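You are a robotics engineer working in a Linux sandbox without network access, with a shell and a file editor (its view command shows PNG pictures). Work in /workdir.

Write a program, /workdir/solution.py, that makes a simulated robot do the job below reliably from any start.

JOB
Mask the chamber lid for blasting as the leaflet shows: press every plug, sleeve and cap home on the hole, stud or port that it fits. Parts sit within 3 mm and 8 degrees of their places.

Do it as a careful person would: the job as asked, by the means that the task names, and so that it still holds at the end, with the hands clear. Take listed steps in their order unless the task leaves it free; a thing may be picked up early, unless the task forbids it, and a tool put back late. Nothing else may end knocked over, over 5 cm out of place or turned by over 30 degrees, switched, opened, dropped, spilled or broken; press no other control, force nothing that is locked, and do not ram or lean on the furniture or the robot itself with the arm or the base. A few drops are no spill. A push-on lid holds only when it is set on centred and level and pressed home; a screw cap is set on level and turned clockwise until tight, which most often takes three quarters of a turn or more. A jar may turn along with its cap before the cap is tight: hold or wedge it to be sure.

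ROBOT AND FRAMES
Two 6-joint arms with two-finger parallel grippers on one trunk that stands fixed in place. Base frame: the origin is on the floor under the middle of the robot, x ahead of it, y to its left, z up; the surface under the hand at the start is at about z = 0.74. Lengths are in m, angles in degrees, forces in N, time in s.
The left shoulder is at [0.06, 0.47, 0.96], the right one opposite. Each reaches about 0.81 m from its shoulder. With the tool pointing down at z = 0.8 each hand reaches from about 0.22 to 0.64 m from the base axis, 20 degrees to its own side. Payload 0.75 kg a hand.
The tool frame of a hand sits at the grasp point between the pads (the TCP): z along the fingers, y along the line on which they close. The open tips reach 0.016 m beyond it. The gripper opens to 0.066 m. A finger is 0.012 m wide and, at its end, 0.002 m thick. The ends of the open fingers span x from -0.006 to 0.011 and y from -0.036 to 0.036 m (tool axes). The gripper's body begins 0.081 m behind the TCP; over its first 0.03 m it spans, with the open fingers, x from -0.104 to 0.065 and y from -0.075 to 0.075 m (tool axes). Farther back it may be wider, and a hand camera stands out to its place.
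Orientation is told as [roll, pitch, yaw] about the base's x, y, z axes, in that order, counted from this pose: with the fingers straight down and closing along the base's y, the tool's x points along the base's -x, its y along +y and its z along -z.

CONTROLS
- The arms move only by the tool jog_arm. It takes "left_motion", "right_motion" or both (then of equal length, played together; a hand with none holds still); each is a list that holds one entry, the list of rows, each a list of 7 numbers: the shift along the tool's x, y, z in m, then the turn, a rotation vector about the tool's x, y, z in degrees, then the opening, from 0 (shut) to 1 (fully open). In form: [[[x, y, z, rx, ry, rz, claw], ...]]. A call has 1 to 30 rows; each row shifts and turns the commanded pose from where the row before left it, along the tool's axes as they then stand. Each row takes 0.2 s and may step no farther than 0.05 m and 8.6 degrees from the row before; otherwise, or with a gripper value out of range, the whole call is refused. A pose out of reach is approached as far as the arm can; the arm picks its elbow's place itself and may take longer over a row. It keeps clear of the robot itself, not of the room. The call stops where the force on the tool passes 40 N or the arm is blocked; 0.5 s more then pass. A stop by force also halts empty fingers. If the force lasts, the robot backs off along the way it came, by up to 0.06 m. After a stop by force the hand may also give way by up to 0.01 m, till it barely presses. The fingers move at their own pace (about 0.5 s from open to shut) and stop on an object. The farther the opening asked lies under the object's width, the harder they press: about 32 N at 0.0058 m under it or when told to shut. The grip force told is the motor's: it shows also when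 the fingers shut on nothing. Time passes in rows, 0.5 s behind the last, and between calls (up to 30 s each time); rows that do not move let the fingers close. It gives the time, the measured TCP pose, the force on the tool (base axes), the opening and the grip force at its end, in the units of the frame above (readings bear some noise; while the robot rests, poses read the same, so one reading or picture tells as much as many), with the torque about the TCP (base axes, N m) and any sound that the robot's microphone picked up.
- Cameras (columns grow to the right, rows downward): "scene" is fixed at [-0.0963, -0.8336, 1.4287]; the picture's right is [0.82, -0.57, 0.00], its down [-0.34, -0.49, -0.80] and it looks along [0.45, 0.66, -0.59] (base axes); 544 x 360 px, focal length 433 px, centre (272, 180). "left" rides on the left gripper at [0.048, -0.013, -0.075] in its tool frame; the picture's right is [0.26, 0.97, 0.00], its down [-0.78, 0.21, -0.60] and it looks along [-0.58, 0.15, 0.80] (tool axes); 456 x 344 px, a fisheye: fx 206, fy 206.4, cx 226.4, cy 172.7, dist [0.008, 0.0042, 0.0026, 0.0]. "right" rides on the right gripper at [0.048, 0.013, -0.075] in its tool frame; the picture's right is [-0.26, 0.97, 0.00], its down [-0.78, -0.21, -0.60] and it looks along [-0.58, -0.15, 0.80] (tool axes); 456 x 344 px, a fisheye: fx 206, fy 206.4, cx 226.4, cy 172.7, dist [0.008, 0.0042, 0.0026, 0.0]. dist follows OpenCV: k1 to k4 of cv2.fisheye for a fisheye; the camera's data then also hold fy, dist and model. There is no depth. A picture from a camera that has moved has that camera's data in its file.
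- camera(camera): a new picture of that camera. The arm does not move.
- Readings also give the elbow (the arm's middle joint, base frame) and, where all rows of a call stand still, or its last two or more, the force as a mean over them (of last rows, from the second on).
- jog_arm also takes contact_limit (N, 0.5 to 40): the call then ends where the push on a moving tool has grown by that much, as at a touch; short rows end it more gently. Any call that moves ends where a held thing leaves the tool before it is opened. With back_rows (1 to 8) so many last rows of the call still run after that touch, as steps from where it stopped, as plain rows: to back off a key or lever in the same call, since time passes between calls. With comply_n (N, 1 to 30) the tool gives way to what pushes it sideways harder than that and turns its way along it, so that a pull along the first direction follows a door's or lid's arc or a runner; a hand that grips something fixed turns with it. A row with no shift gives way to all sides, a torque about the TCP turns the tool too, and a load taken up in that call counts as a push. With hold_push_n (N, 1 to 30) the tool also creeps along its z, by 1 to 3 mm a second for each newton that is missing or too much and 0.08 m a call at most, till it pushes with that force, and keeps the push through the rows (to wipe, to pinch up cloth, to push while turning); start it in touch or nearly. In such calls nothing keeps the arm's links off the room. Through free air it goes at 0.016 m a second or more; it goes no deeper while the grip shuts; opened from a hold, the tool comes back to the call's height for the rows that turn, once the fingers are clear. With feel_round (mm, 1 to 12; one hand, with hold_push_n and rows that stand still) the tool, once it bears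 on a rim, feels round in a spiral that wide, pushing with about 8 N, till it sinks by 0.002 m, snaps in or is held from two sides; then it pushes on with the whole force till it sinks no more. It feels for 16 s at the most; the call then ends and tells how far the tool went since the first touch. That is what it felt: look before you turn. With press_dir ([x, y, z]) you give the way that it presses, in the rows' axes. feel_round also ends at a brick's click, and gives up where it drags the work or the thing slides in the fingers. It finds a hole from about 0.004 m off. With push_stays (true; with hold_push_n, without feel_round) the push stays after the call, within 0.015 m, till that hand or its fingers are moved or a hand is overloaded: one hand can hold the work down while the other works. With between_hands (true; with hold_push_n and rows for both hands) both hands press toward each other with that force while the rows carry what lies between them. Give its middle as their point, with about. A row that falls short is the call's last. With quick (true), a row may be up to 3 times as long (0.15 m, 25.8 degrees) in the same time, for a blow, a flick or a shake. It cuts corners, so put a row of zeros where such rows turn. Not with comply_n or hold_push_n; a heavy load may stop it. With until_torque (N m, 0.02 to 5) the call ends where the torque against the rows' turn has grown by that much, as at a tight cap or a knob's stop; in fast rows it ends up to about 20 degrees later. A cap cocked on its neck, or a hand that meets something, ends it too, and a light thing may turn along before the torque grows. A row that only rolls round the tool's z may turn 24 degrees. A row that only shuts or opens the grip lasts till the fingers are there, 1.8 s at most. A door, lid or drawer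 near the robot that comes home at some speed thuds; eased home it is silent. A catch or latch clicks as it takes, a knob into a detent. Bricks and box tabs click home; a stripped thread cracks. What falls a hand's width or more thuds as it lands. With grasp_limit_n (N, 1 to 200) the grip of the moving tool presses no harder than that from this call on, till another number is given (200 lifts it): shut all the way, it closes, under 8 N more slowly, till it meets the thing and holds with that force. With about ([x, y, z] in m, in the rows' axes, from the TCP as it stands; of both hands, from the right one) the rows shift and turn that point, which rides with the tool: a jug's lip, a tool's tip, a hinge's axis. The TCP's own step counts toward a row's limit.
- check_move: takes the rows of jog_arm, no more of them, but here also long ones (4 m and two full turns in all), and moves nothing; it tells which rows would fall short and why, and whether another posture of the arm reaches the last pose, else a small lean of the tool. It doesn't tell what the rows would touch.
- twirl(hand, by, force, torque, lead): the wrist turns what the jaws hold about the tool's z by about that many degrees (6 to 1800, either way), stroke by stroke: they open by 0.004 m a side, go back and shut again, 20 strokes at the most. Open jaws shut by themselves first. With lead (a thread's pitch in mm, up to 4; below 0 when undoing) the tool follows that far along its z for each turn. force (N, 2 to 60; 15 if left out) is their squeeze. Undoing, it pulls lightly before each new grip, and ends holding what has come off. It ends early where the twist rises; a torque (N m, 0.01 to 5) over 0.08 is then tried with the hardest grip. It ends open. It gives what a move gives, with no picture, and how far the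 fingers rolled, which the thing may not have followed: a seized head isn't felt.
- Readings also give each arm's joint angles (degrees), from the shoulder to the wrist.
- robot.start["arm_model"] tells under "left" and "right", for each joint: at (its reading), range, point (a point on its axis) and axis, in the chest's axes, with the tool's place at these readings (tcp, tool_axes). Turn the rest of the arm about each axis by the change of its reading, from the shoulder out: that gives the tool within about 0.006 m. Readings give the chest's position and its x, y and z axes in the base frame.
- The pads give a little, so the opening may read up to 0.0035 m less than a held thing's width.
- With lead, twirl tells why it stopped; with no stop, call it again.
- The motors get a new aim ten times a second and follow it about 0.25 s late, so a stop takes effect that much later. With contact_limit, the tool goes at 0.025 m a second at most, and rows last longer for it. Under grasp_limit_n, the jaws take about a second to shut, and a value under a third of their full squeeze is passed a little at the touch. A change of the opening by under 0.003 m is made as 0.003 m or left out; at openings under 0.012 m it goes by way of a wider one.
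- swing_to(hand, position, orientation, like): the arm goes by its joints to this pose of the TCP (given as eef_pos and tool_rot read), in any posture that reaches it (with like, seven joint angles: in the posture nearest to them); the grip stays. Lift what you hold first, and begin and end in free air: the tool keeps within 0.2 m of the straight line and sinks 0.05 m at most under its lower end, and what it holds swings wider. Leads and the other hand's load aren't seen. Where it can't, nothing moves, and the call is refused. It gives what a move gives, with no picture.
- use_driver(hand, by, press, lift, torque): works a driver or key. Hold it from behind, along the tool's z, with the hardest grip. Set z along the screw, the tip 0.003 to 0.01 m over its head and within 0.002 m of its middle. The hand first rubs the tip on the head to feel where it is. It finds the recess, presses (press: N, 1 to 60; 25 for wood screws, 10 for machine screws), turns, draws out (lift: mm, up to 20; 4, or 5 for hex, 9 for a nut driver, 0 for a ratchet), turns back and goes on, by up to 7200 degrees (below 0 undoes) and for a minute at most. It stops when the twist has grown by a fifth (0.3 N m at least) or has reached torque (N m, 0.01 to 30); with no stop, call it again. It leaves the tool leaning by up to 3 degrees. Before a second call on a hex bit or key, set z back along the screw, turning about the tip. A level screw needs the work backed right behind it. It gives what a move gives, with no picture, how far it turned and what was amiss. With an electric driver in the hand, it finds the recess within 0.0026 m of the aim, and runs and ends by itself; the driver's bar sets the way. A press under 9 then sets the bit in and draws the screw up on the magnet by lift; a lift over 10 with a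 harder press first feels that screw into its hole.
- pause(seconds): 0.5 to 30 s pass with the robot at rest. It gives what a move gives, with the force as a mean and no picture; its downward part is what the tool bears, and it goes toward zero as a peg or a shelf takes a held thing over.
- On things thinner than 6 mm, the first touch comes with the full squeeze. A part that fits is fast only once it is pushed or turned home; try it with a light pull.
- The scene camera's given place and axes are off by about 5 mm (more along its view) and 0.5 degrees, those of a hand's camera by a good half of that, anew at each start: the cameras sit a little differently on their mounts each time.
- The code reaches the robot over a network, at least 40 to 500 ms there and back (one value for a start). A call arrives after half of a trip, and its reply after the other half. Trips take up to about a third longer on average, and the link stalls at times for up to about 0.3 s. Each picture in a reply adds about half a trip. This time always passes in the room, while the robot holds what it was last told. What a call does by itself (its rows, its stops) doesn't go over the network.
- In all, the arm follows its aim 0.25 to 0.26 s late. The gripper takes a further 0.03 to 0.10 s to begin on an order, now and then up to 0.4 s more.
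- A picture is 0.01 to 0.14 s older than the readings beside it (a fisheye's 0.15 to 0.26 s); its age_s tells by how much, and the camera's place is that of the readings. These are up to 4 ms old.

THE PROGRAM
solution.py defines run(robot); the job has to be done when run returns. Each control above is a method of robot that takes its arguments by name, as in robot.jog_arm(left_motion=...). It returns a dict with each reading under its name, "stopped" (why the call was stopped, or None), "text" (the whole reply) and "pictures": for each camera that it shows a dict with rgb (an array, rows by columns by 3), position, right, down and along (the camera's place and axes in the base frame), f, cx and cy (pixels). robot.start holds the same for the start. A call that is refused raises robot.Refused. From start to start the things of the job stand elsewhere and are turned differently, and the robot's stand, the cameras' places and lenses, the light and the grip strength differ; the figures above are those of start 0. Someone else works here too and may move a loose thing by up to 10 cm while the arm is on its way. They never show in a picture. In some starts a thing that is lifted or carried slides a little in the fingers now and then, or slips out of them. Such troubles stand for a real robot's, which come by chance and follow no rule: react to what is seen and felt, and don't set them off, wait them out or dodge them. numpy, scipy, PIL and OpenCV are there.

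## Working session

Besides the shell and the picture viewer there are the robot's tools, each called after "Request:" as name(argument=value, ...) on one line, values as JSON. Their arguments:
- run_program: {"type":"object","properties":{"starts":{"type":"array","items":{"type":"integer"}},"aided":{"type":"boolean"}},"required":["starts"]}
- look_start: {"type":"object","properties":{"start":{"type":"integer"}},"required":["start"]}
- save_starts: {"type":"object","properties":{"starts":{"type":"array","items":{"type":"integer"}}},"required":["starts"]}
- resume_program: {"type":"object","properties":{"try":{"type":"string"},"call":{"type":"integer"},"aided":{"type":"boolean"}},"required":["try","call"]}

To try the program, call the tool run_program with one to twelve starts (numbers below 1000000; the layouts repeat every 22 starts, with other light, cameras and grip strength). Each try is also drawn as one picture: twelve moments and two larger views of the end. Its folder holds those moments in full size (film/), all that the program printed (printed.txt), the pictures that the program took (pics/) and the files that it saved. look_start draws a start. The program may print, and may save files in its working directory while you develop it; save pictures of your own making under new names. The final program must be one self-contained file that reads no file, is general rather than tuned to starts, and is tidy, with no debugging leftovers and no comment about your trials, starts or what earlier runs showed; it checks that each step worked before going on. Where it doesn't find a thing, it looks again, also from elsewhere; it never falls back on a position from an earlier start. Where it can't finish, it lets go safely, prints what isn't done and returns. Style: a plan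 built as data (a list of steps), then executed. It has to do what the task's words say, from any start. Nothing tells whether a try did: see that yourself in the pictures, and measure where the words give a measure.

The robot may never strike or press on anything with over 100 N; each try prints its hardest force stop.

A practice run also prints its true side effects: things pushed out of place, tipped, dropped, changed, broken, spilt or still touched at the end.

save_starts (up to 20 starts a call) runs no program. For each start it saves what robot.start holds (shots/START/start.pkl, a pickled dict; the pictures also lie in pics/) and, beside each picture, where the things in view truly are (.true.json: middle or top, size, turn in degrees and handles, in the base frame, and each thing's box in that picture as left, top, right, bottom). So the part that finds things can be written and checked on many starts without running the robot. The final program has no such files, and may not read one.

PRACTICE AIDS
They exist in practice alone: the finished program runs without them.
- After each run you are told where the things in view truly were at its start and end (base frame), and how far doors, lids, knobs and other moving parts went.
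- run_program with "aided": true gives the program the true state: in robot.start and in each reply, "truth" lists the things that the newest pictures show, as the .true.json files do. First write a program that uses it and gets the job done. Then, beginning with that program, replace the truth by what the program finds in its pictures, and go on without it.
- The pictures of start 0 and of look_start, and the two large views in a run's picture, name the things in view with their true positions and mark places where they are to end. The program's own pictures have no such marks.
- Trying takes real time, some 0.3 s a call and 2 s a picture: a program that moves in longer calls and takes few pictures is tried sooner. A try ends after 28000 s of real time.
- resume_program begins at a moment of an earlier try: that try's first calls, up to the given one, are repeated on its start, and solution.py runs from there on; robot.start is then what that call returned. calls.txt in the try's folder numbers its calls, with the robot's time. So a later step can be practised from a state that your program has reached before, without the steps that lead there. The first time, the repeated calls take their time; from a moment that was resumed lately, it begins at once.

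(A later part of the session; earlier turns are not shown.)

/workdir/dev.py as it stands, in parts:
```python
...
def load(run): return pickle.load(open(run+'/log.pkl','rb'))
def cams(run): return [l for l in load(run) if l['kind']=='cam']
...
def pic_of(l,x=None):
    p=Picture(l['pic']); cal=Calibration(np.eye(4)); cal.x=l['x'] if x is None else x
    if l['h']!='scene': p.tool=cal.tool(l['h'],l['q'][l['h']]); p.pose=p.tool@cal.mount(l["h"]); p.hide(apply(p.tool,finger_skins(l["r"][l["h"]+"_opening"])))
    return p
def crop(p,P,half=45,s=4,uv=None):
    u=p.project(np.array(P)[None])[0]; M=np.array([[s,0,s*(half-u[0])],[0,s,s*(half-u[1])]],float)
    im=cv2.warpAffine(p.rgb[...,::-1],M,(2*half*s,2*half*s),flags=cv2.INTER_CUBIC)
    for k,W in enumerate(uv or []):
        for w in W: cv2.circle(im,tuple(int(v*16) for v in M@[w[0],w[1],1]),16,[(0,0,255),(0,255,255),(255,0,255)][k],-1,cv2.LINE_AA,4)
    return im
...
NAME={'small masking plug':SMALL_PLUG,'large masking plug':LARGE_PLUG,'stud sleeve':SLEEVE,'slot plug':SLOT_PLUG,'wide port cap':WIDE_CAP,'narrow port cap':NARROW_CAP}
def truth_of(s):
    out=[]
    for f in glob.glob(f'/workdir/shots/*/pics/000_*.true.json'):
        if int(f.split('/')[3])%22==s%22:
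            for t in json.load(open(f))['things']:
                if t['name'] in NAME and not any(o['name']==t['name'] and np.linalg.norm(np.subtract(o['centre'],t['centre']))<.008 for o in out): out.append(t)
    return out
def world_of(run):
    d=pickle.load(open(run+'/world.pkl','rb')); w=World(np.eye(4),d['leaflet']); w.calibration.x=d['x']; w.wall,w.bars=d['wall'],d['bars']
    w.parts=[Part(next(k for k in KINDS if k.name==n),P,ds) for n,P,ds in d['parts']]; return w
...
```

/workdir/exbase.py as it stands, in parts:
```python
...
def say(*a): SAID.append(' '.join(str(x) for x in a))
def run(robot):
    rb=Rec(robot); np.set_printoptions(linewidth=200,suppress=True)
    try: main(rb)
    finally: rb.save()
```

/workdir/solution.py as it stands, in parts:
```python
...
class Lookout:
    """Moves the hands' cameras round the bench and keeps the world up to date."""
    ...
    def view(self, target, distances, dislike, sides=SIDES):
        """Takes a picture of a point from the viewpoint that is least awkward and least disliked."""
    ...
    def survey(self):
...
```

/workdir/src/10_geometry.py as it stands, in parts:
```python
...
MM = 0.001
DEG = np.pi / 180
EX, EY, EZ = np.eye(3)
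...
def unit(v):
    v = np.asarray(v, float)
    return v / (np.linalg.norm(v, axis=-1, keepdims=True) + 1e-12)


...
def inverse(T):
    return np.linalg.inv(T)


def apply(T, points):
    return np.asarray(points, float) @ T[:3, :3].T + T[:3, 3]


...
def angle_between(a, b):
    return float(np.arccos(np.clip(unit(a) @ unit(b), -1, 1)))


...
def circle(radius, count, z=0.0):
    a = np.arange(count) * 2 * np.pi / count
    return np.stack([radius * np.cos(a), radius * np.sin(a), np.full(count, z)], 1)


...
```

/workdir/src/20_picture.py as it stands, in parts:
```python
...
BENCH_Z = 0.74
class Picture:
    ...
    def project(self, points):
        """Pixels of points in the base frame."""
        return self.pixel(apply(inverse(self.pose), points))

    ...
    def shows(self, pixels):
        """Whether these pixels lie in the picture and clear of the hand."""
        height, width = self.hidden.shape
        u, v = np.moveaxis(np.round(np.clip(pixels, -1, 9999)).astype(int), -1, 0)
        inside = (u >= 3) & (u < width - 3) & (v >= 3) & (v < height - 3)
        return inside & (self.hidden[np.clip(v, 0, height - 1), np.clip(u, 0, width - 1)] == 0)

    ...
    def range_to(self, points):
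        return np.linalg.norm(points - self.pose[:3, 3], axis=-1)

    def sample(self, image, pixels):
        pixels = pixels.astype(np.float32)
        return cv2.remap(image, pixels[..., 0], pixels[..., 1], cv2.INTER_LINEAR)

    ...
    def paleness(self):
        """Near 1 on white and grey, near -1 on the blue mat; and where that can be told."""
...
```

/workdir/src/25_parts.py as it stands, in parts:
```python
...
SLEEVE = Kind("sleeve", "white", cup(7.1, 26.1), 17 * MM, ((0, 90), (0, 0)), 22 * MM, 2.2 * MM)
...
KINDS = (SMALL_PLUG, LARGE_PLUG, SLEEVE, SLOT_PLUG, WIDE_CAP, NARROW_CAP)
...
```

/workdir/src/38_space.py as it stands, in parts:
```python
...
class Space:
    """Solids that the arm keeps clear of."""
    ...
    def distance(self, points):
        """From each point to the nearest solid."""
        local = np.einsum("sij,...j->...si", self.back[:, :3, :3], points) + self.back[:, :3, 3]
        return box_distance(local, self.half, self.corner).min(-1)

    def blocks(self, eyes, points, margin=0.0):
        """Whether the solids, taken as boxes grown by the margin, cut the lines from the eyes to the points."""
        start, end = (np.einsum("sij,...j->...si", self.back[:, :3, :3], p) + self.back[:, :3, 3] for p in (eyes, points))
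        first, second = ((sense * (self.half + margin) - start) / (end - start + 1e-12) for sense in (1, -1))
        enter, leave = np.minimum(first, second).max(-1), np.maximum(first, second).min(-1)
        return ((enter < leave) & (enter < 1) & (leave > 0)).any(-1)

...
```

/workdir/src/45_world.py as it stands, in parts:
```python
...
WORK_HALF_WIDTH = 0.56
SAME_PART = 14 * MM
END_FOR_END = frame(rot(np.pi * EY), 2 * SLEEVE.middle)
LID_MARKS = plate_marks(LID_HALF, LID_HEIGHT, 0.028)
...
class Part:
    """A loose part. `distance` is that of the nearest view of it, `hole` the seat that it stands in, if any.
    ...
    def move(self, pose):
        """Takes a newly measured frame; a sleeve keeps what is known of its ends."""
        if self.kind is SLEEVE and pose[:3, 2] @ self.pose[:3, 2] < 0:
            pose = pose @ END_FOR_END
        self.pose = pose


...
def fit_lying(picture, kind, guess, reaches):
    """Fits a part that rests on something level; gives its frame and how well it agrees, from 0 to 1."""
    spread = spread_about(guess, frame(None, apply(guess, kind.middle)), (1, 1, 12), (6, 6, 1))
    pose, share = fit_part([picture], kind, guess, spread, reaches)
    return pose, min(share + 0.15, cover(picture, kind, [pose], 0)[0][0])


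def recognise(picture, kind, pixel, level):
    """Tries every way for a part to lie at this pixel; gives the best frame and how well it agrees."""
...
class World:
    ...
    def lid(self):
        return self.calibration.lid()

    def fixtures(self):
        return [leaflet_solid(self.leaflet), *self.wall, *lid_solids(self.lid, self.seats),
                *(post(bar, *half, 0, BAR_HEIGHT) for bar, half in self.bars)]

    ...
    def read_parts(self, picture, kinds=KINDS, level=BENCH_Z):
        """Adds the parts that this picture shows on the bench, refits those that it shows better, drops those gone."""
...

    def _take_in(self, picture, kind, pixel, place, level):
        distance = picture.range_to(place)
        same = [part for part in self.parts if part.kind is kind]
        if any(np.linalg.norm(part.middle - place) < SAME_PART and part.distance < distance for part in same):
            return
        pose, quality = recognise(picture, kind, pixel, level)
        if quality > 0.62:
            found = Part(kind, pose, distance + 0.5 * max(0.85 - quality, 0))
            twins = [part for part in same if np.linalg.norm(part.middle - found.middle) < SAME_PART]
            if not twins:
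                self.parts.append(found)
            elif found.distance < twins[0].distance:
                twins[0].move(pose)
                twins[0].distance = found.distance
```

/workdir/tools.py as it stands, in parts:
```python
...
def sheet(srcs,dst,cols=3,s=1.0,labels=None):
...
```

View /workdir/tmp/a.png

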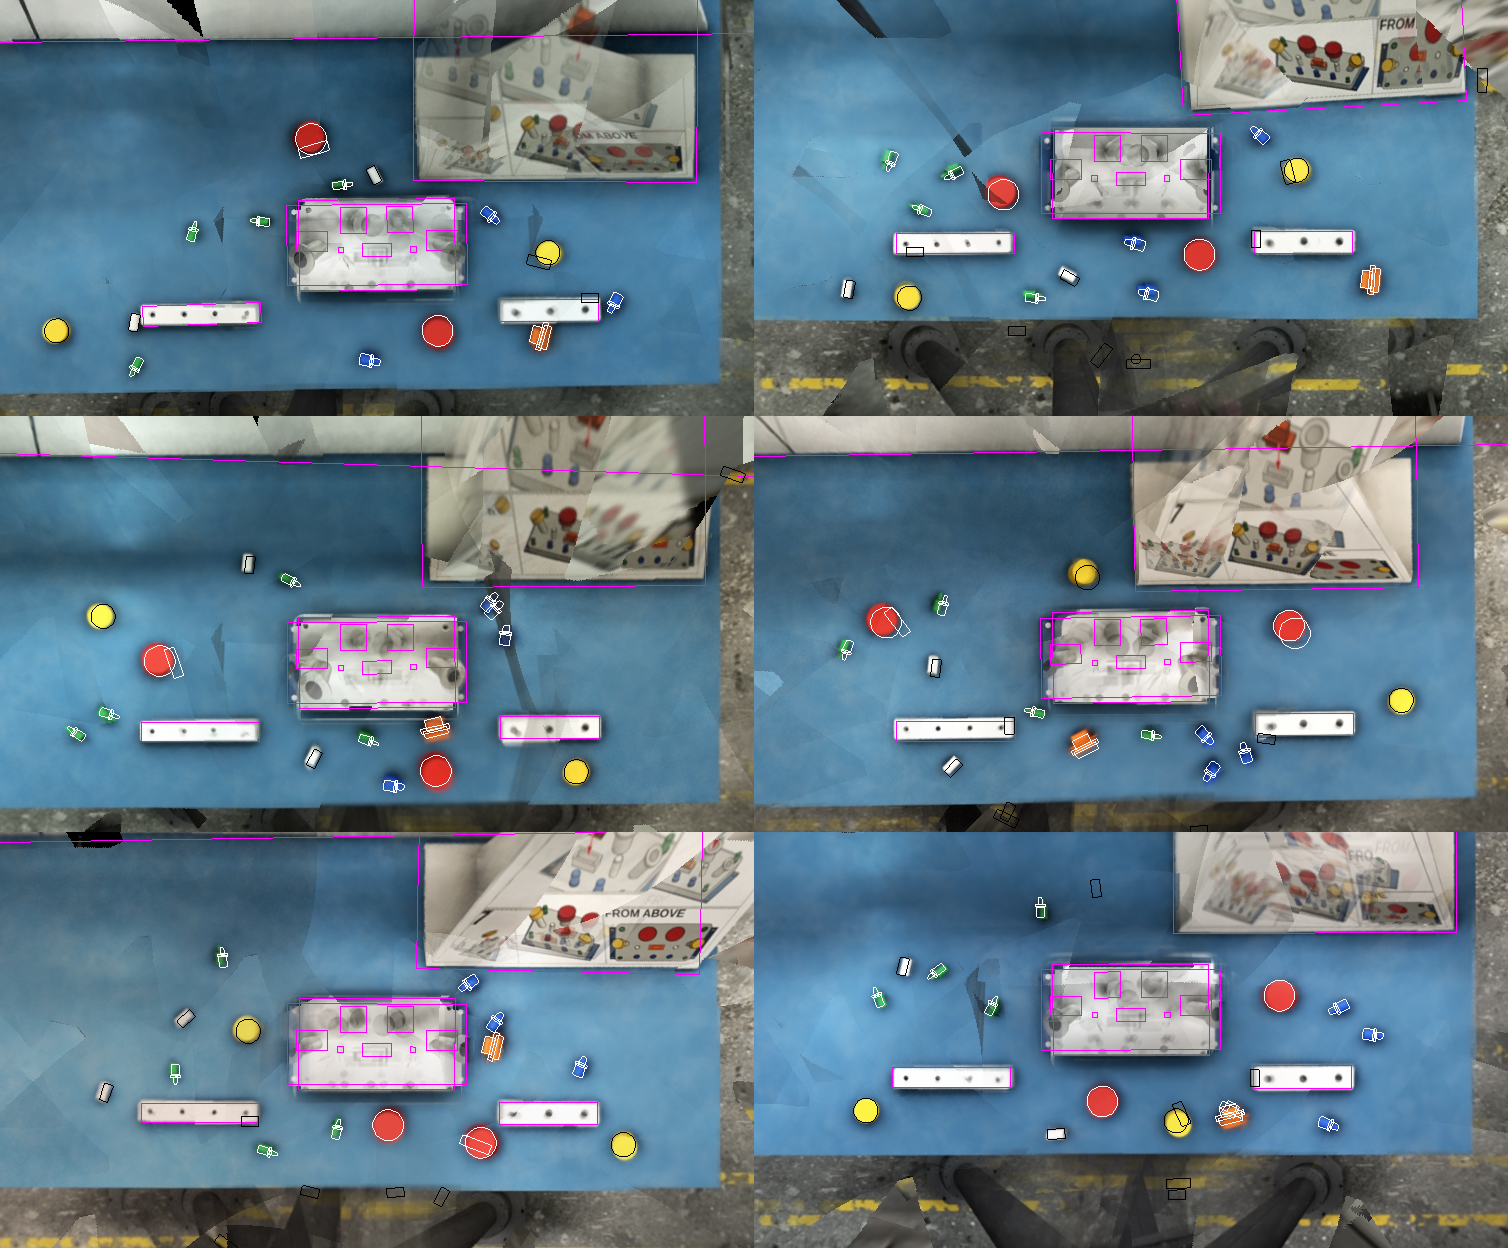

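```bash
cd /workdir && cat > t13.py <<'EOF'
from dev import *
rows=[]
import multiprocessing as mp
def one(run):
    out=[]
    w=world_of(run); s=int(run.split('start')[1]); tr=truth_of(s); w.parts=[]
    F=Space(w.fixtures())
    def take(picture,kind,pixel,place,level):
        pose,q=recognise(picture,kind,pixel,level)
        if q<.5: return
        mid=apply(pose,kind.middle); eye=picture.pose[:3,3]
        ring=np.r_[mid[:2],level]+circle(np.linalg.norm(kind.half)+12*MM,24); px=picture.project(ring)
        free=picture.shows(px)&~F.blocks(eye,ring,2*MM)
        pale=picture.sample(picture.paleness[0],px[None])[0]
        pts=apply(pose,kind.points[::3]); vis=(picture.shows(picture.project(pts))&~F.blocks(eye,pts,0)).mean()
        d=min([np.linalg.norm((np.array(t['centre'])-mid)[:2]) for t in tr if NAME[t['name']] is kind]+[1])
        out.append((s,kind.colour,round(d*1e3),round(q,2),round(vis,2),round(free.mean(),2),round((pale[free]<-.3).mean(),2) if free.any() else 0,round(picture.range_to(mid),2),round(F.distance(apply(pose,kind.points)).min()*1e3),round(angle_between(pose[:3,2],EZ)/DEG),apply(inverse(w.lid),mid)[:2].round(2)))
    w._take_in=take
    for l in cams(run): w.read_parts(pic_of(l,w.calibration.x))
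    return out
runs=sorted(glob.glob('runs/02[01]_start*'))
rows=sum(mp.Pool(2).map(one,runs),[]); pickle.dump(rows,open('tmp/rows.pkl','wb'))
print(len(rows))
EOF
time python t13.py; python - <<'EOF'
import pickle,numpy as np
rows=pickle.load(open('/workdir/tmp/rows.pkl','rb'))
good=[r for r in rows if r[2]<=4 and not(r[1] in('red','yellow') and r[9]>20)]
bad=[r for r in rows if not any(r is g for g in good)]
print(len(good),len(bad))
for c in ('green','blue','white','orange','red','yellow'):
    G=np.array([r[3:9] for r in good if r[1]==c],float); print(c,len(G),np.percentile(G,[5,25,50],axis=0).round(2).tolist())
sel=[r for r in bad if r[3]>.62 and r[4]>.9 and r[6]>.6]
print(len(sel))
for r in sel[:70]: print(*r)
EOF
```

```text
1855
659 1196
green 166 [[0.63, 0.65, 0.46, 0.81, 0.22, 19.0], [0.75, 1.0, 0.68, 1.0, 0.26, 40.0], [0.8, 1.0, 1.0, 1.0, 0.29, 60.5]]
blue 135 [[0.61, 0.45, 0.38, 1.0, 0.22, 10.4], [0.78, 0.94, 0.58, 1.0, 0.25, 25.0], [0.84, 1.0, 0.83, 1.0, 0.29, 40.0]]
white 88 [[0.67, 0.35, 0.47, 0.85, 0.22, 7.7], [0.84, 0.9, 0.66, 0.96, 0.28, 25.0], [0.88, 1.0, 0.88, 1.0, 0.32, 42.0]]
orange 53 [[0.74, 0.5, 0.48, 0.74, 0.22, 3.6], [0.81, 0.8, 0.62, 0.92, 0.29, 23.0], [0.87, 1.0, 0.79, 1.0, 0.32, 37.0]]
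red 123 [[0.82, 0.5, 0.38, 0.83, 0.23, 17.1], [0.93, 0.96, 0.62, 1.0, 0.27, 33.0], [0.95, 1.0, 0.83, 1.0, 0.29, 43.0]]
yellow 94 [[0.83, 0.63, 0.49, 0.78, 0.23, 2.0], [0.89, 1.0, 0.68, 0.95, 0.27, 33.0], [0.92, 1.0, 0.94, 1.0, 0.3, 49.0]]
671
14 yellow 5 0.92 1.0 1.0 0.83 0.33 68 1 [-0.16 -0.09]
14 red 5 0.97 1.0 0.79 1.0 0.19 12 1 [0.11 0.01]
14 green 5 0.8 1.0 1.0 1.0 0.26 68 96 [-0.03  0.42]
14 green 5 0.67 1.0 1.0 1.0 0.36 69 96 [-0.03  0.42]
14 red 5 0.95 1.0 0.79 1.0 0.29 11 1 [0.1  0.01]
14 white 5 0.87 1.0 1.0 1.0 0.23 41 90 [-0.17  0.29]
14 green 5 0.76 1.0 1.0 1.0 0.25 69 96 [-0.03  0.42]
14 green 5 0.71 1.0 1.0 1.0 0.3 134 95 [0.05 0.35]
14 white 5 0.9 1.0 1.0 1.0 0.25 41 90 [-0.17  0.29]
4 green 10 0.8 1.0 1.0 1.0 0.32 99 180 [-0.18 -0.  ]
4 green 5 0.79 1.0 1.0 0.62 0.36 124 95 [-0.21  0.09]
4 white 6 0.88 1.0 1.0 1.0 0.33 74 90 [-0.16  0.05]
4 yellow 9 0.92 1.0 0.71 1.0 0.33 37 1 [ 0.13 -0.01]
4 green 7 0.82 1.0 0.96 0.83 0.29 20 96 [-0.04  0.17]
4 blue 6 0.8 1.0 1.0 1.0 0.38 41 96 [-0.17 -0.17]
4 white 7 0.91 1.0 1.0 1.0 0.3 46 90 [-0.03  0.2 ]
4 yellow 8 0.89 1.0 0.96 1.0 0.33 36 0 [ 0.13 -0.01]
4 green 6 0.7 1.0 0.62 1.0 0.36 46 96 [-0.13 -0.13]
4 yellow 7 0.95 1.0 1.0 1.0 0.21 35 1 [ 0.13 -0.01]
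4 green 10 0.7 0.93 0.29 1.0 0.31 12 95 [-0.04  0.16]
4 green 10 0.74 1.0 1.0 1.0 0.3 90 95 [-0.18 -0.  ]
4 red 6 0.77 1.0 1.0 0.92 0.4 56 2 [-0.01  0.27]
4 green 12 0.75 1.0 1.0 1.0 0.3 89 96 [-0.17 -0.  ]
4 green 5 0.76 1.0 1.0 0.62 0.32 125 95 [-0.21  0.09]
4 white 6 0.89 1.0 1.0 1.0 0.28 73 90 [-0.16  0.05]
4 red 8 0.77 1.0 1.0 0.83 0.4 58 1 [-0.01  0.28]
4 yellow 5 0.94 1.0 1.0 1.0 0.23 37 0 [ 0.13 -0.01]
4 green 10 0.75 1.0 0.54 1.0 0.34 40 95 [-0.12 -0.12]
4 blue 10 0.8 1.0 1.0 1.0 0.38 40 95 [-0.16 -0.16]
4 white 7 0.82 1.0 0.92 0.95 0.28 45 91 [-0.03  0.2 ]
4 red 6 0.86 1.0 1.0 1.0 0.32 57 1 [-0.01  0.27]
4 yellow 6 0.97 1.0 1.0 1.0 0.19 36 1 [ 0.13 -0.01]
4 white 7 0.86 1.0 0.62 1.0 0.28 72 90 [-0.16  0.05]
4 red 10 0.8 1.0 0.83 0.8 0.39 19 0 [ 0.08 -0.27]
4 green 8 0.7 1.0 0.96 1.0 0.32 42 96 [-0.12 -0.12]
4 blue 5 0.8 1.0 1.0 1.0 0.37 41 95 [-0.17 -0.17]
4 yellow 6 0.94 1.0 1.0 1.0 0.23 36 1 [ 0.13 -0.01]
4 white 6 0.9 1.0 1.0 1.0 0.28 74 89 [-0.16  0.05]
4 red 11 0.8 1.0 0.83 0.8 0.39 19 1 [ 0.08 -0.27]
4 yellow 6 0.94 1.0 1.0 1.0 0.23 37 1 [ 0.13 -0.01]
4 green 6 0.86 1.0 0.79 0.79 0.25 20 96 [-0.04  0.17]
4 green 9 0.74 1.0 0.88 1.0 0.32 42 96 [-0.12 -0.12]
4 blue 6 0.81 1.0 1.0 1.0 0.37 41 95 [-0.17 -0.17]
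4 red 10 0.79 1.0 0.83 0.8 0.39 19 1 [ 0.08 -0.27]
4 blue 5 0.84 1.0 0.62 1.0 0.26 1 96 [-0.08  0.08]
4 blue 6 0.82 1.0 1.0 1.0 0.32 42 179 [-0.17 -0.17]
4 orange 5 0.73 1.0 1.0 1.0 0.36 50 106 [-0.02 -0.22]
4 yellow 6 0.9 1.0 0.62 1.0 0.33 36 0 [ 0.13 -0.01]
4 green 5 0.85 0.92 0.54 0.69 0.28 17 96 [-0.04  0.17]
4 white 6 0.9 1.0 0.75 1.0 0.27 43 90 [-0.03  0.2 ]
4 red 6 0.94 1.0 0.71 1.0 0.23 56 0 [-0.01  0.27]
4 green 7 0.82 1.0 0.67 1.0 0.26 17 95 [-0.04  0.17]
4 green 6 0.71 1.0 0.79 1.0 0.35 98 96 [-0.18 -0.01]
4 white 6 0.91 1.0 1.0 1.0 0.31 76 90 [-0.16  0.05]
4 yellow 7 0.86 1.0 0.62 0.8 0.37 2 3 [-0.09 -0.03]
4 green 10 0.76 1.0 0.79 0.68 0.41 11 96 [-0.04  0.16]
4 white 11 0.84 1.0 1.0 0.92 0.39 39 91 [-0.03  0.19]
4 green 5 0.82 1.0 1.0 0.62 0.23 126 96 [-0.21  0.08]
4 white 6 0.89 1.0 1.0 1.0 0.23 75 90 [-0.16  0.05]
4 green 10 0.76 1.0 0.54 1.0 0.37 41 95 [-0.12 -0.12]
4 green 10 0.64 1.0 0.71 0.76 0.37 91 96 [-0.18 -0.  ]
4 yellow 5 0.95 1.0 0.75 1.0 0.21 38 1 [ 0.13 -0.01]
4 green 6 0.84 1.0 0.96 0.83 0.24 17 96 [-0.04  0.17]
4 green 7 0.72 1.0 1.0 1.0 0.38 96 96 [-0.18 -0.  ]
4 blue 8 0.64 0.96 0.58 1.0 0.29 6 95 [-0.09  0.08]
4 white 6 0.9 1.0 1.0 1.0 0.23 44 90 [-0.03  0.2 ]
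4 red 7 0.95 1.0 1.0 1.0 0.22 57 0 [-0.01  0.27]
4 green 7 0.69 1.0 0.62 0.73 0.41 22 95 [-0.04  0.18]
4 green 13 0.76 1.0 1.0 0.67 0.36 128 178 [-0.21  0.08]
4 green 5 0.76 1.0 1.0 1.0 0.31 96 95 [-0.18 -0.  ]
real	2m1.744s
user	3m33.015s
sys	0m1.941s
```

```bash
cd /workdir && python - <<'EOF'
import pickle,numpy as np
rows=pickle.load(open('/workdir/tmp/rows.pkl','rb'))
def ok(r): return r[2]<=14 and (r[9]<20 if r[1] in('red','yellow') else 80<r[9]<115)
good=[r for r in rows if ok(r)]; bad=[r for r in rows if not ok(r)]
print(len(good),len(bad))
sel=[r for r in bad if r[3]>.62 and r[4]>.9 and r[6]>.6 and r[8]>-3]
print(len(sel),len([r for r in good if r[3]>.62 and r[4]>.9 and r[6]>.6 and r[8]>-3]))
for r in sel[:90]: print(*r)
EOF
```

```text
1388 467
95 1080
4 green 10 0.8 1.0 1.0 1.0 0.32 99 180 [-0.18 -0.  ]
4 blue 6 0.82 1.0 1.0 1.0 0.32 42 179 [-0.17 -0.17]
4 green 13 0.76 1.0 1.0 0.67 0.36 128 178 [-0.21  0.08]
4 orange 4 0.8 1.0 0.79 1.0 0.37 48 59 [-0.02 -0.21]
4 green 12 0.8 1.0 1.0 0.67 0.34 129 179 [-0.21  0.08]
4 orange 2 0.79 1.0 1.0 0.96 0.32 51 59 [-0.02 -0.21]
0 green 133 0.85 1.0 0.79 1.0 0.26 17 95 [0.09 0.05]
0 green 134 0.83 1.0 0.62 1.0 0.24 16 96 [0.09 0.05]
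0 green 134 0.82 1.0 0.5 1.0 0.24 16 96 [0.09 0.05]
0 green 135 0.79 1.0 0.71 1.0 0.24 16 96 [0.09 0.05]
0 green 133 0.91 1.0 0.62 1.0 0.18 17 95 [0.09 0.05]
10 green 6 0.68 1.0 1.0 1.0 0.34 61 179 [0.01 0.21]
10 white 10 0.87 1.0 1.0 0.92 0.29 128 3 [0.04 0.31]
10 white 692 0.66 0.92 0.71 0.71 0.41 103 90 [ 0.   -0.53]
13 green 188 0.79 1.0 0.62 1.0 0.32 17 96 [0.1  0.07]
13 green 188 0.87 1.0 0.54 1.0 0.19 16 95 [0.1  0.07]
13 orange 4 0.78 1.0 0.71 0.65 0.4 52 59 [-0.01 -0.26]
13 green 188 0.9 1.0 0.71 1.0 0.19 17 96 [0.1  0.07]
13 green 188 0.89 1.0 0.54 1.0 0.25 14 96 [0.09 0.07]
13 green 187 0.78 1.0 0.62 1.0 0.32 16 96 [0.1  0.07]
13 green 187 0.83 1.0 0.71 1.0 0.25 16 96 [0.1  0.07]
13 green 186 0.83 1.0 0.71 1.0 0.25 16 96 [0.1  0.07]
13 green 186 0.82 1.0 0.71 1.0 0.25 16 96 [0.1  0.07]
13 green 187 0.83 1.0 0.71 1.0 0.25 16 96 [0.1  0.07]
15 green 15 0.76 1.0 1.0 1.0 0.3 62 95 [-0.15  0.04]
15 green 15 0.66 1.0 0.38 1.0 0.33 31 95 [0.03 0.18]
16 green 8 0.8 1.0 1.0 1.0 0.29 48 179 [-0.12  0.13]
2 orange 8 0.79 1.0 0.46 0.73 0.31 20 59 [-0.1  -0.09]
2 blue 10 0.71 1.0 0.83 1.0 0.35 22 179 [ 0.08 -0.17]
20 green 15 0.85 1.0 1.0 1.0 0.27 17 95 [-0.1 -0. ]
20 green 16 0.86 1.0 1.0 1.0 0.27 38 95 [-0.12  0.04]
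20 red 17 0.88 1.0 1.0 1.0 0.38 59 2 [0.09 0.21]
20 green 15 0.87 1.0 0.79 1.0 0.27 17 96 [-0.1 -0. ]
20 green 17 0.88 1.0 1.0 1.0 0.26 37 96 [-0.12  0.04]
20 red 17 0.94 1.0 1.0 1.0 0.32 59 0 [0.09 0.21]
20 green 15 0.76 0.91 0.62 1.0 0.26 17 95 [-0.1 -0. ]
20 green 17 0.82 1.0 0.79 1.0 0.26 37 96 [-0.12  0.04]
20 green 16 0.87 1.0 0.96 1.0 0.26 16 96 [-0.1 -0. ]
20 blue 18 0.84 1.0 1.0 0.79 0.37 61 96 [-0.2  -0.22]
20 white 15 0.87 1.0 1.0 1.0 0.34 54 91 [-0.03  0.25]
20 orange 17 0.89 1.0 1.0 1.0 0.31 69 106 [-0.18 -0.12]
20 yellow 18 0.92 0.98 0.75 0.89 0.41 26 0 [-0.17 -0.27]
20 green 19 0.85 1.0 0.58 1.0 0.26 36 96 [-0.11  0.04]
20 orange 22 0.81 1.0 1.0 0.79 0.37 70 179 [-0.18 -0.11]
20 green 16 0.88 0.94 0.62 1.0 0.25 16 95 [-0.1 -0. ]
20 white 16 0.9 1.0 1.0 0.96 0.38 55 91 [-0.03  0.25]
20 orange 17 0.92 1.0 1.0 1.0 0.28 69 107 [-0.18 -0.12]
20 red 17 0.9 1.0 1.0 1.0 0.4 59 1 [0.09 0.21]
20 yellow 15 0.86 1.0 1.0 0.83 0.43 56 1 [-0.02  0.31]
20 white 15 0.91 1.0 1.0 1.0 0.25 54 90 [-0.03  0.25]
20 green 15 0.85 1.0 1.0 1.0 0.27 45 95 [-0.04  0.38]
20 red 16 0.97 1.0 1.0 1.0 0.23 59 1 [0.09 0.22]
20 red 16 0.96 1.0 1.0 1.0 0.23 59 0 [0.09 0.21]
20 white 15 0.91 1.0 1.0 1.0 0.22 174 90 [0.09 0.4 ]
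20 red 15 0.96 1.0 1.0 1.0 0.28 60 1 [0.09 0.22]
20 green 17 0.84 1.0 1.0 1.0 0.31 38 96 [-0.12  0.04]
20 green 16 0.83 1.0 0.88 1.0 0.29 16 96 [-0.1 -0. ]
20 red 17 0.85 1.0 1.0 1.0 0.43 59 3 [0.09 0.21]
20 green 16 0.84 1.0 0.79 1.0 0.27 16 95 [-0.1 -0. ]
20 green 17 0.8 1.0 1.0 1.0 0.29 37 96 [-0.12  0.04]
20 white 16 0.75 1.0 1.0 0.92 0.41 56 90 [-0.03  0.25]
20 orange 17 0.89 1.0 0.83 1.0 0.29 70 106 [-0.18 -0.12]
20 red 17 0.85 1.0 1.0 1.0 0.41 59 2 [0.09 0.21]
20 green 16 0.85 1.0 0.5 1.0 0.26 16 95 [-0.1 -0. ]
20 green 16 0.82 1.0 1.0 1.0 0.27 38 96 [-0.12  0.04]
20 blue 20 0.8 1.0 1.0 0.83 0.35 58 96 [-0.2  -0.23]
20 green 17 0.84 1.0 1.0 1.0 0.26 38 96 [-0.12  0.04]
20 green 16 0.88 1.0 0.96 1.0 0.25 16 95 [-0.1 -0. ]
20 red 17 0.89 1.0 1.0 0.92 0.43 27 1 [-0.04 -0.35]
20 green 16 0.83 1.0 1.0 1.0 0.27 38 96 [-0.12  0.04]
20 green 16 0.85 1.0 1.0 1.0 0.27 38 95 [-0.12  0.04]
20 green 15 0.86 1.0 0.96 1.0 0.26 16 95 [-0.1 -0. ]
20 orange 18 0.92 1.0 1.0 1.0 0.28 69 107 [-0.18 -0.12]
20 red 17 0.85 1.0 1.0 1.0 0.41 60 2 [0.09 0.22]
20 blue 17 0.87 1.0 1.0 1.0 0.25 61 96 [-0.18 -0.38]
20 blue 240 0.81 1.0 0.88 1.0 0.25 22 96 [ 0.03 -0.46]
20 red 17 0.97 1.0 1.0 1.0 0.22 27 0 [-0.04 -0.35]
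20 blue 18 0.83 1.0 1.0 0.79 0.22 61 95 [-0.2  -0.22]
20 blue 240 0.69 1.0 0.88 1.0 0.37 22 96 [ 0.03 -0.46]
20 orange 18 0.93 1.0 0.96 1.0 0.25 70 106 [-0.18 -0.12]
20 red 19 0.92 1.0 0.92 1.0 0.28 28 1 [-0.04 -0.34]
20 yellow 18 0.96 1.0 1.0 1.0 0.22 26 1 [-0.17 -0.27]
20 blue 239 0.83 1.0 0.92 1.0 0.22 24 95 [ 0.03 -0.46]
20 red 15 0.95 1.0 1.0 1.0 0.25 26 1 [-0.04 -0.35]
20 blue 17 0.81 1.0 1.0 1.0 0.24 61 95 [-0.18 -0.38]
20 blue 240 0.77 1.0 0.88 1.0 0.25 22 96 [ 0.03 -0.46]
3 green 13 0.81 1.0 0.62 1.0 0.32 43 179 [-0.12 -0.02]
3 green 12 0.64 1.0 1.0 1.0 0.32 43 180 [-0.12 -0.02]
3 yellow 13 0.94 1.0 0.71 0.76 0.35 41 89 [0.12 0.08]
7 green 8 0.78 1.0 1.0 1.0 0.27 93 178 [0.01 0.38]
```

```bash
cd /workdir
cat > t14.py <<'EOF'
from dev import *
ims=[];lab=[]
for run in sys.argv[1:]:
    w=world_of(run); s=int(run.split('start')[1]); F=Space(w.fixtures()); pics=[pic_of(l,w.calibration.x) for l in cams(run)]
    print(run,'lid z',w.lid[2,3].round(4))
    for part in [p for p in w.parts if p.kind is SLEEVE and F.distance(p.middle)>.006 and apply(inverse(w.lid),p.middle)[0]>-.22 and abs(apply(inverse(w.lid),p.middle)[1])<.5]:
        res=[]
        for p in pics:
            if p.range_to(part.middle)>.33 or not p.shows(p.project(apply(part.pose,SLEEVE.points))).all() or F.blocks(p.pose[:3,3],part.middle): continue
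            P,q=fit_lying(p,SLEEVE,part.pose,(5,4,3,2,2))
            if q<.6: continue
            for e,T in enumerate((P,P@END_FOR_END)):
                c=-unit(p.pose[:3,3]-T[:3,3])@T[:3,2]
                if c>.25:
                    g=p.sharp.mean(2); m=lambda r:np.median(p.sample(g,p.project(apply(T,circle(r*MM,16)))[None]))
                    res.append((e,round(c,2),round(p.range_to(T[:3,3]),2),round(m(1.2)/m(5.5),2))); ims.append(crop(p,part.middle,20,4)); lab.append('%d e%d %.2f %.2f'%(s,e,c,res[-1][3]))
        print('  ',[tuple(float(x) for x in r) for r in sorted(res)])
sheet(ims[:54],'tmp/a.png',9,labels=lab)
EOF
python t14.py runs/021_start{0,1,2,3,5,7,8,10,13,15,16,20}
```

```text
runs/021_start0 lid z 0.7746
   [(0.0, 0.36, 0.22, 0.5799999833106995), (0.0, 0.36, 0.22, 0.7099999785423279), (0.0, 0.36, 0.22, 0.7200000286102295), (0.0, 0.38, 0.21, 0.6899999976158142), (0.0, 0.4, 0.31, 0.6899999976158142), (0.0, 0.41, 0.31, 0.7400000095367432)]
   [(1.0, 0.3, 0.23, 0.9599999785423279)]
runs/021_start1 lid z 0.7737
   [(1.0, 0.29, 0.32, 0.9700000286102295)]
   []
runs/021_start2 lid z 0.7761
   [(0.0, 0.37, 0.24, 0.8399999737739563)]
   [(0.0, 0.61, 0.27, 1.0099999904632568), (0.0, 0.62, 0.27, 0.8899999856948853), (0.0, 0.62, 0.27, 0.9800000190734863), (0.0, 0.63, 0.27, 0.800000011920929), (0.0, 0.65, 0.26, 0.9800000190734863), (0.0, 0.72, 0.31, 0.8500000238418579)]
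runs/021_start3 lid z 0.7756
   [(0.0, 0.27, 0.23, 0.8500000238418579)]
   []
runs/021_start5 lid z 0.7756
   [(1.0, 0.26, 0.23, 0.9700000286102295)]
   [(0.0, 0.33, 0.23, 0.6700000166893005), (1.0, 0.41, 0.23, 1.149999976158142)]
runs/021_start7 lid z 0.7744
   [(0.0, 0.29, 0.28, 1.090000033378601), (0.0, 0.48, 0.3, 0.6000000238418579), (0.0, 0.52, 0.32, 1.0199999809265137)]
   []
   []
runs/021_start8 lid z 0.7757
   [(0.0, 0.28, 0.27, 0.75)]
   [(1.0, 0.48, 0.31, 0.9399999976158142), (1.0, 0.6, 0.32, 0.8500000238418579)]
runs/021_start10 lid z 0.7766
   [(1.0, 0.67, 0.29, 0.9800000190734863)]
   [(0.0, 0.41, 0.23, 1.0), (0.0, 0.5, 0.21, 0.8199999928474426)]
runs/021_start13 lid z 0.7768
   [(0.0, 0.3, 0.31, 0.8500000238418579), (0.0, 0.43, 0.32, 1.0800000429153442), (0.0, 0.44, 0.27, 0.949999988079071), (0.0, 0.46, 0.28, 0.9100000262260437), (0.0, 0.67, 0.28, 0.8299999833106995), (0.0, 0.69, 0.28, 0.9900000095367432)]
   []
runs/021_start15 lid z 0.7748
   []
   []
runs/021_start16 lid z 0.7757
   [(0.0, 0.5, 0.24, 0.9100000262260437), (0.0, 0.8, 0.3, 0.800000011920929)]
   [(0.0, 0.33, 0.3, 1.0700000524520874)]
runs/021_start20 lid z 0.7736
   [(1.0, 0.44, 0.24, 1.1399999856948853)]
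   [(1.0, 0.36, 0.24, 1.1299999952316284)]
```

View /workdir/tmp/a.png

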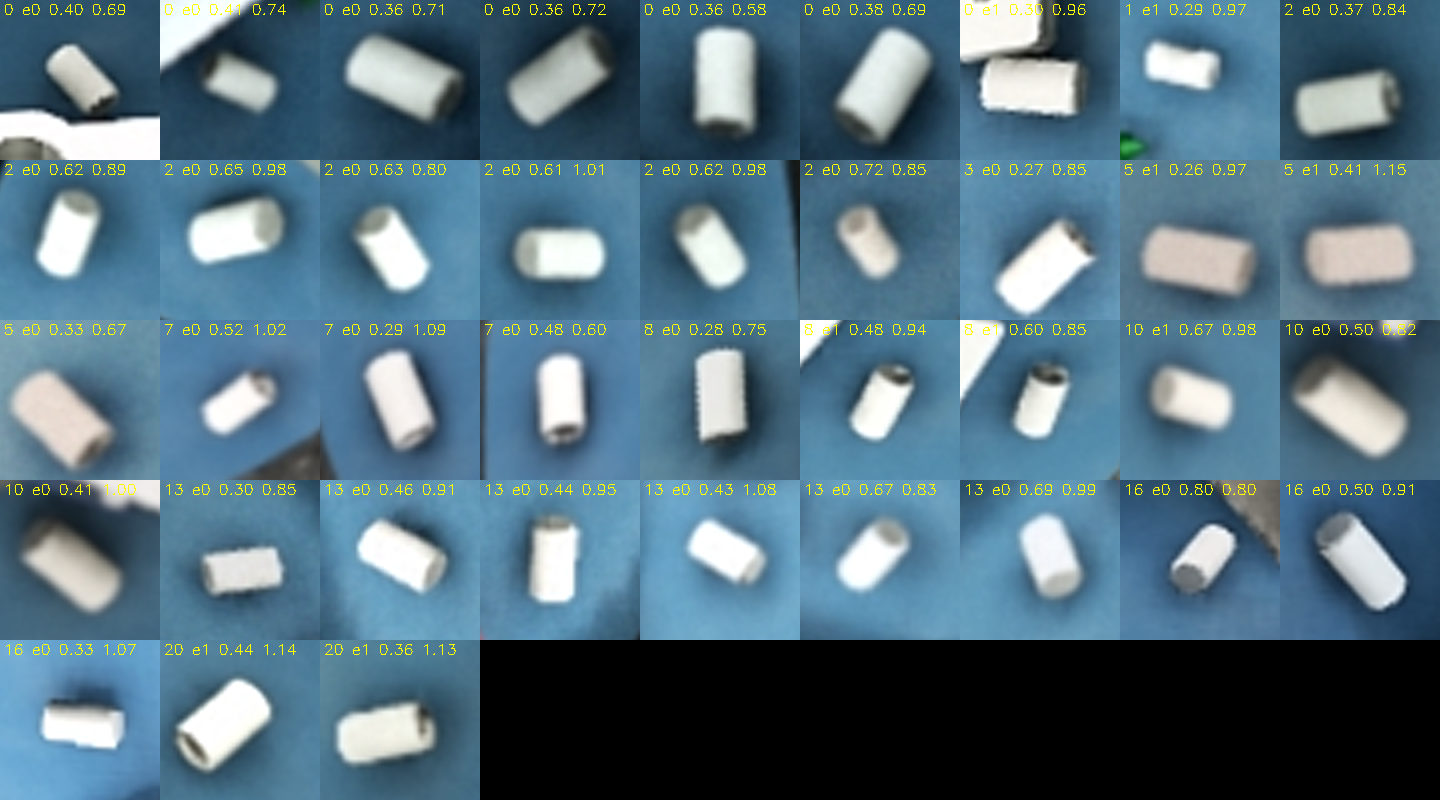

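```bash
cd /workdir && python - <<'EOF'
import re
s=open('src/45_world.py').read()
old=s[s.index('    def _take_in(self'):]
new='''    def _take_in(self, picture, kind, pixel, place, level):
        distance, size, eye = picture.range_to(place), np.linalg.norm(kind.half), picture.pose[:3, 3]
        same = [part for part in self.parts if part.kind is kind]
        if any(np.linalg.norm(part.middle - place) < size / 2 and part.distance < distance for part in same):
            return
        pose, quality = recognise(picture, kind, pixel, level)
        fixtures, points, middle = Space(self.fixtures()), apply(pose, kind.points), apply(pose, kind.middle)
        whole = (picture.shows(picture.project(points)) & ~fixtures.blocks(eye, points)).mean()
        ring = np.r_[middle[:2], BENCH_Z] + circle(size + 12 * MM, 24)
        ring = picture.project(ring[~fixtures.blocks(eye, ring, 2 * MM)])
        on_mat = (picture.sample(picture.paleness[0], ring[None])[0] < -0.3)[picture.shows(ring)] if len(ring) else []
        if quality < 0.62 or whole < 0.7 or fixtures.distance(points).min() < -3 * MM:
            return
        if kind is SLEEVE and (len(on_mat) < 8 or on_mat.mean() < 0.72 or whole < 0.9):
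            return
        if level == BENCH_Z and (len(on_mat) < 4 or on_mat.mean() < 0.5):
            return
        usual = abs(pose[2, 2] - np.cos(kind.rests[0][1] * DEG)) < 0.2
        found = Part(kind, pose, distance + 0.5 * max(0.85 - quality, 0) + 0.6 * (1 - whole) + 0.06 * (not usual))
        twins = [part for part in same if np.linalg.norm(part.middle - middle) < 1.1 * size]
        if not twins:
            self.parts.append(found)
        elif found.distance < twins[0].distance and not twins[0].hole:
            twins[0].move(pose)
            twins[0].distance = found.distance
'''
s=s.replace(old,new).replace('SAME_PART = 14 * MM\n','')
open('src/45_world.py','w').write(s)
EOF
cat > t15.py <<'EOF'
from dev import *
import multiprocessing as mp
def one(run):
    w=world_of(run); w.parts=[]; d=pickle.load(open(run+'/world.pkl','rb'))
    for l in cams(run): w.read_parts(pic_of(l,w.calibration.x))
    d['parts']=[(p.kind.name,p.pose,p.distance) for p in w.parts]; pickle.dump(d,open(run+'/world.pkl','wb'))
    return run,[sum(p.kind is k for p in w.parts) for k in KINDS],[(p.kind.colour,round(angle_between(p.pose[:3,2],EZ)/DEG)) for p in w.parts if abs(p.pose[2,2]-np.cos(p.kind.rests[0][1]*DEG))>.2],round(max(p.distance for p in w.parts),2)
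for r in mp.Pool(2).map(one,sys.argv[1:]): print(*r)
EOF
time python t15.py runs/02[01]_start*
```

```text
runs/020_start14 [4, 3, 2, 1, 2, 2] [] 0.28
runs/020_start4 [4, 3, 2, 1, 2, 2] [] 0.29
runs/021_start0 [4, 3, 2, 1, 2, 2] [] 0.27
runs/021_start1 [4, 3, 2, 1, 2, 2] [] 0.34
runs/021_start10 [4, 3, 2, 1, 2, 2] [] 0.35
runs/021_start13 [4, 3, 2, 1, 2, 2] [] 0.29
runs/021_start15 [4, 3, 2, 1, 2, 2] [] 0.33
runs/021_start16 [4, 3, 2, 1, 2, 2] [] 0.29
runs/021_start2 [4, 3, 2, 1, 2, 2] [] 0.33
runs/021_start20 [4, 3, 2, 1, 2, 2] [] 0.26
runs/021_start3 [4, 3, 2, 1, 2, 2] [] 0.3
runs/021_start5 [4, 3, 2, 1, 2, 2] [] 0.29
runs/021_start7 [4, 3, 2, 1, 2, 2] [] 0.3
runs/021_start8 [4, 3, 2, 1, 2, 2] [] 0.29
real	1m34.262s
user	2m42.484s
sys	0m1.756s
```

```bash
cd /workdir && cat > ex8.py <<'EOF'

def main(rb):
    t=time.process_time(); J=Lookout(rb); rb.arms=J.arms; rl=J.world.read_lid
    def read_lid(a,p):
        L=rl(a,p); rb.log[-1]['tag']='lid' if L is not None else 'badlid'; return L
    J.world.read_lid=read_lid
    J.survey(); w=J.world
    pickle.dump(dict(x=w.calibration.x,leaflet=w.leaflet,wall=w.wall,bars=w.bars,parts=[(p.kind.name,p.pose,p.distance) for p in w.parts],start=rb.start['pictures']),open('world.pkl','wb'))
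    say('cpu',round(time.process_time()-t),[sum(p.kind is k for p in w.parts) for k in KINDS],len(w.bars),len(w.wall),sum(l['tag']=='badlid' for l in rb.log))
    for i,p in enumerate(w.parts):
        if p.kind is SLEEVE:
            for e,T in enumerate((p.pose,p.pose@END_FOR_END)):
                rb.tag='end %d %d'%(i,e)
                J.view(p.middle,(.14,.18),lambda q,ways:8*(1+ways@T[:3,2]))
EOF
cat src/*.py exbase.py ex8.py > solution.py
```

```text
(no output)
```

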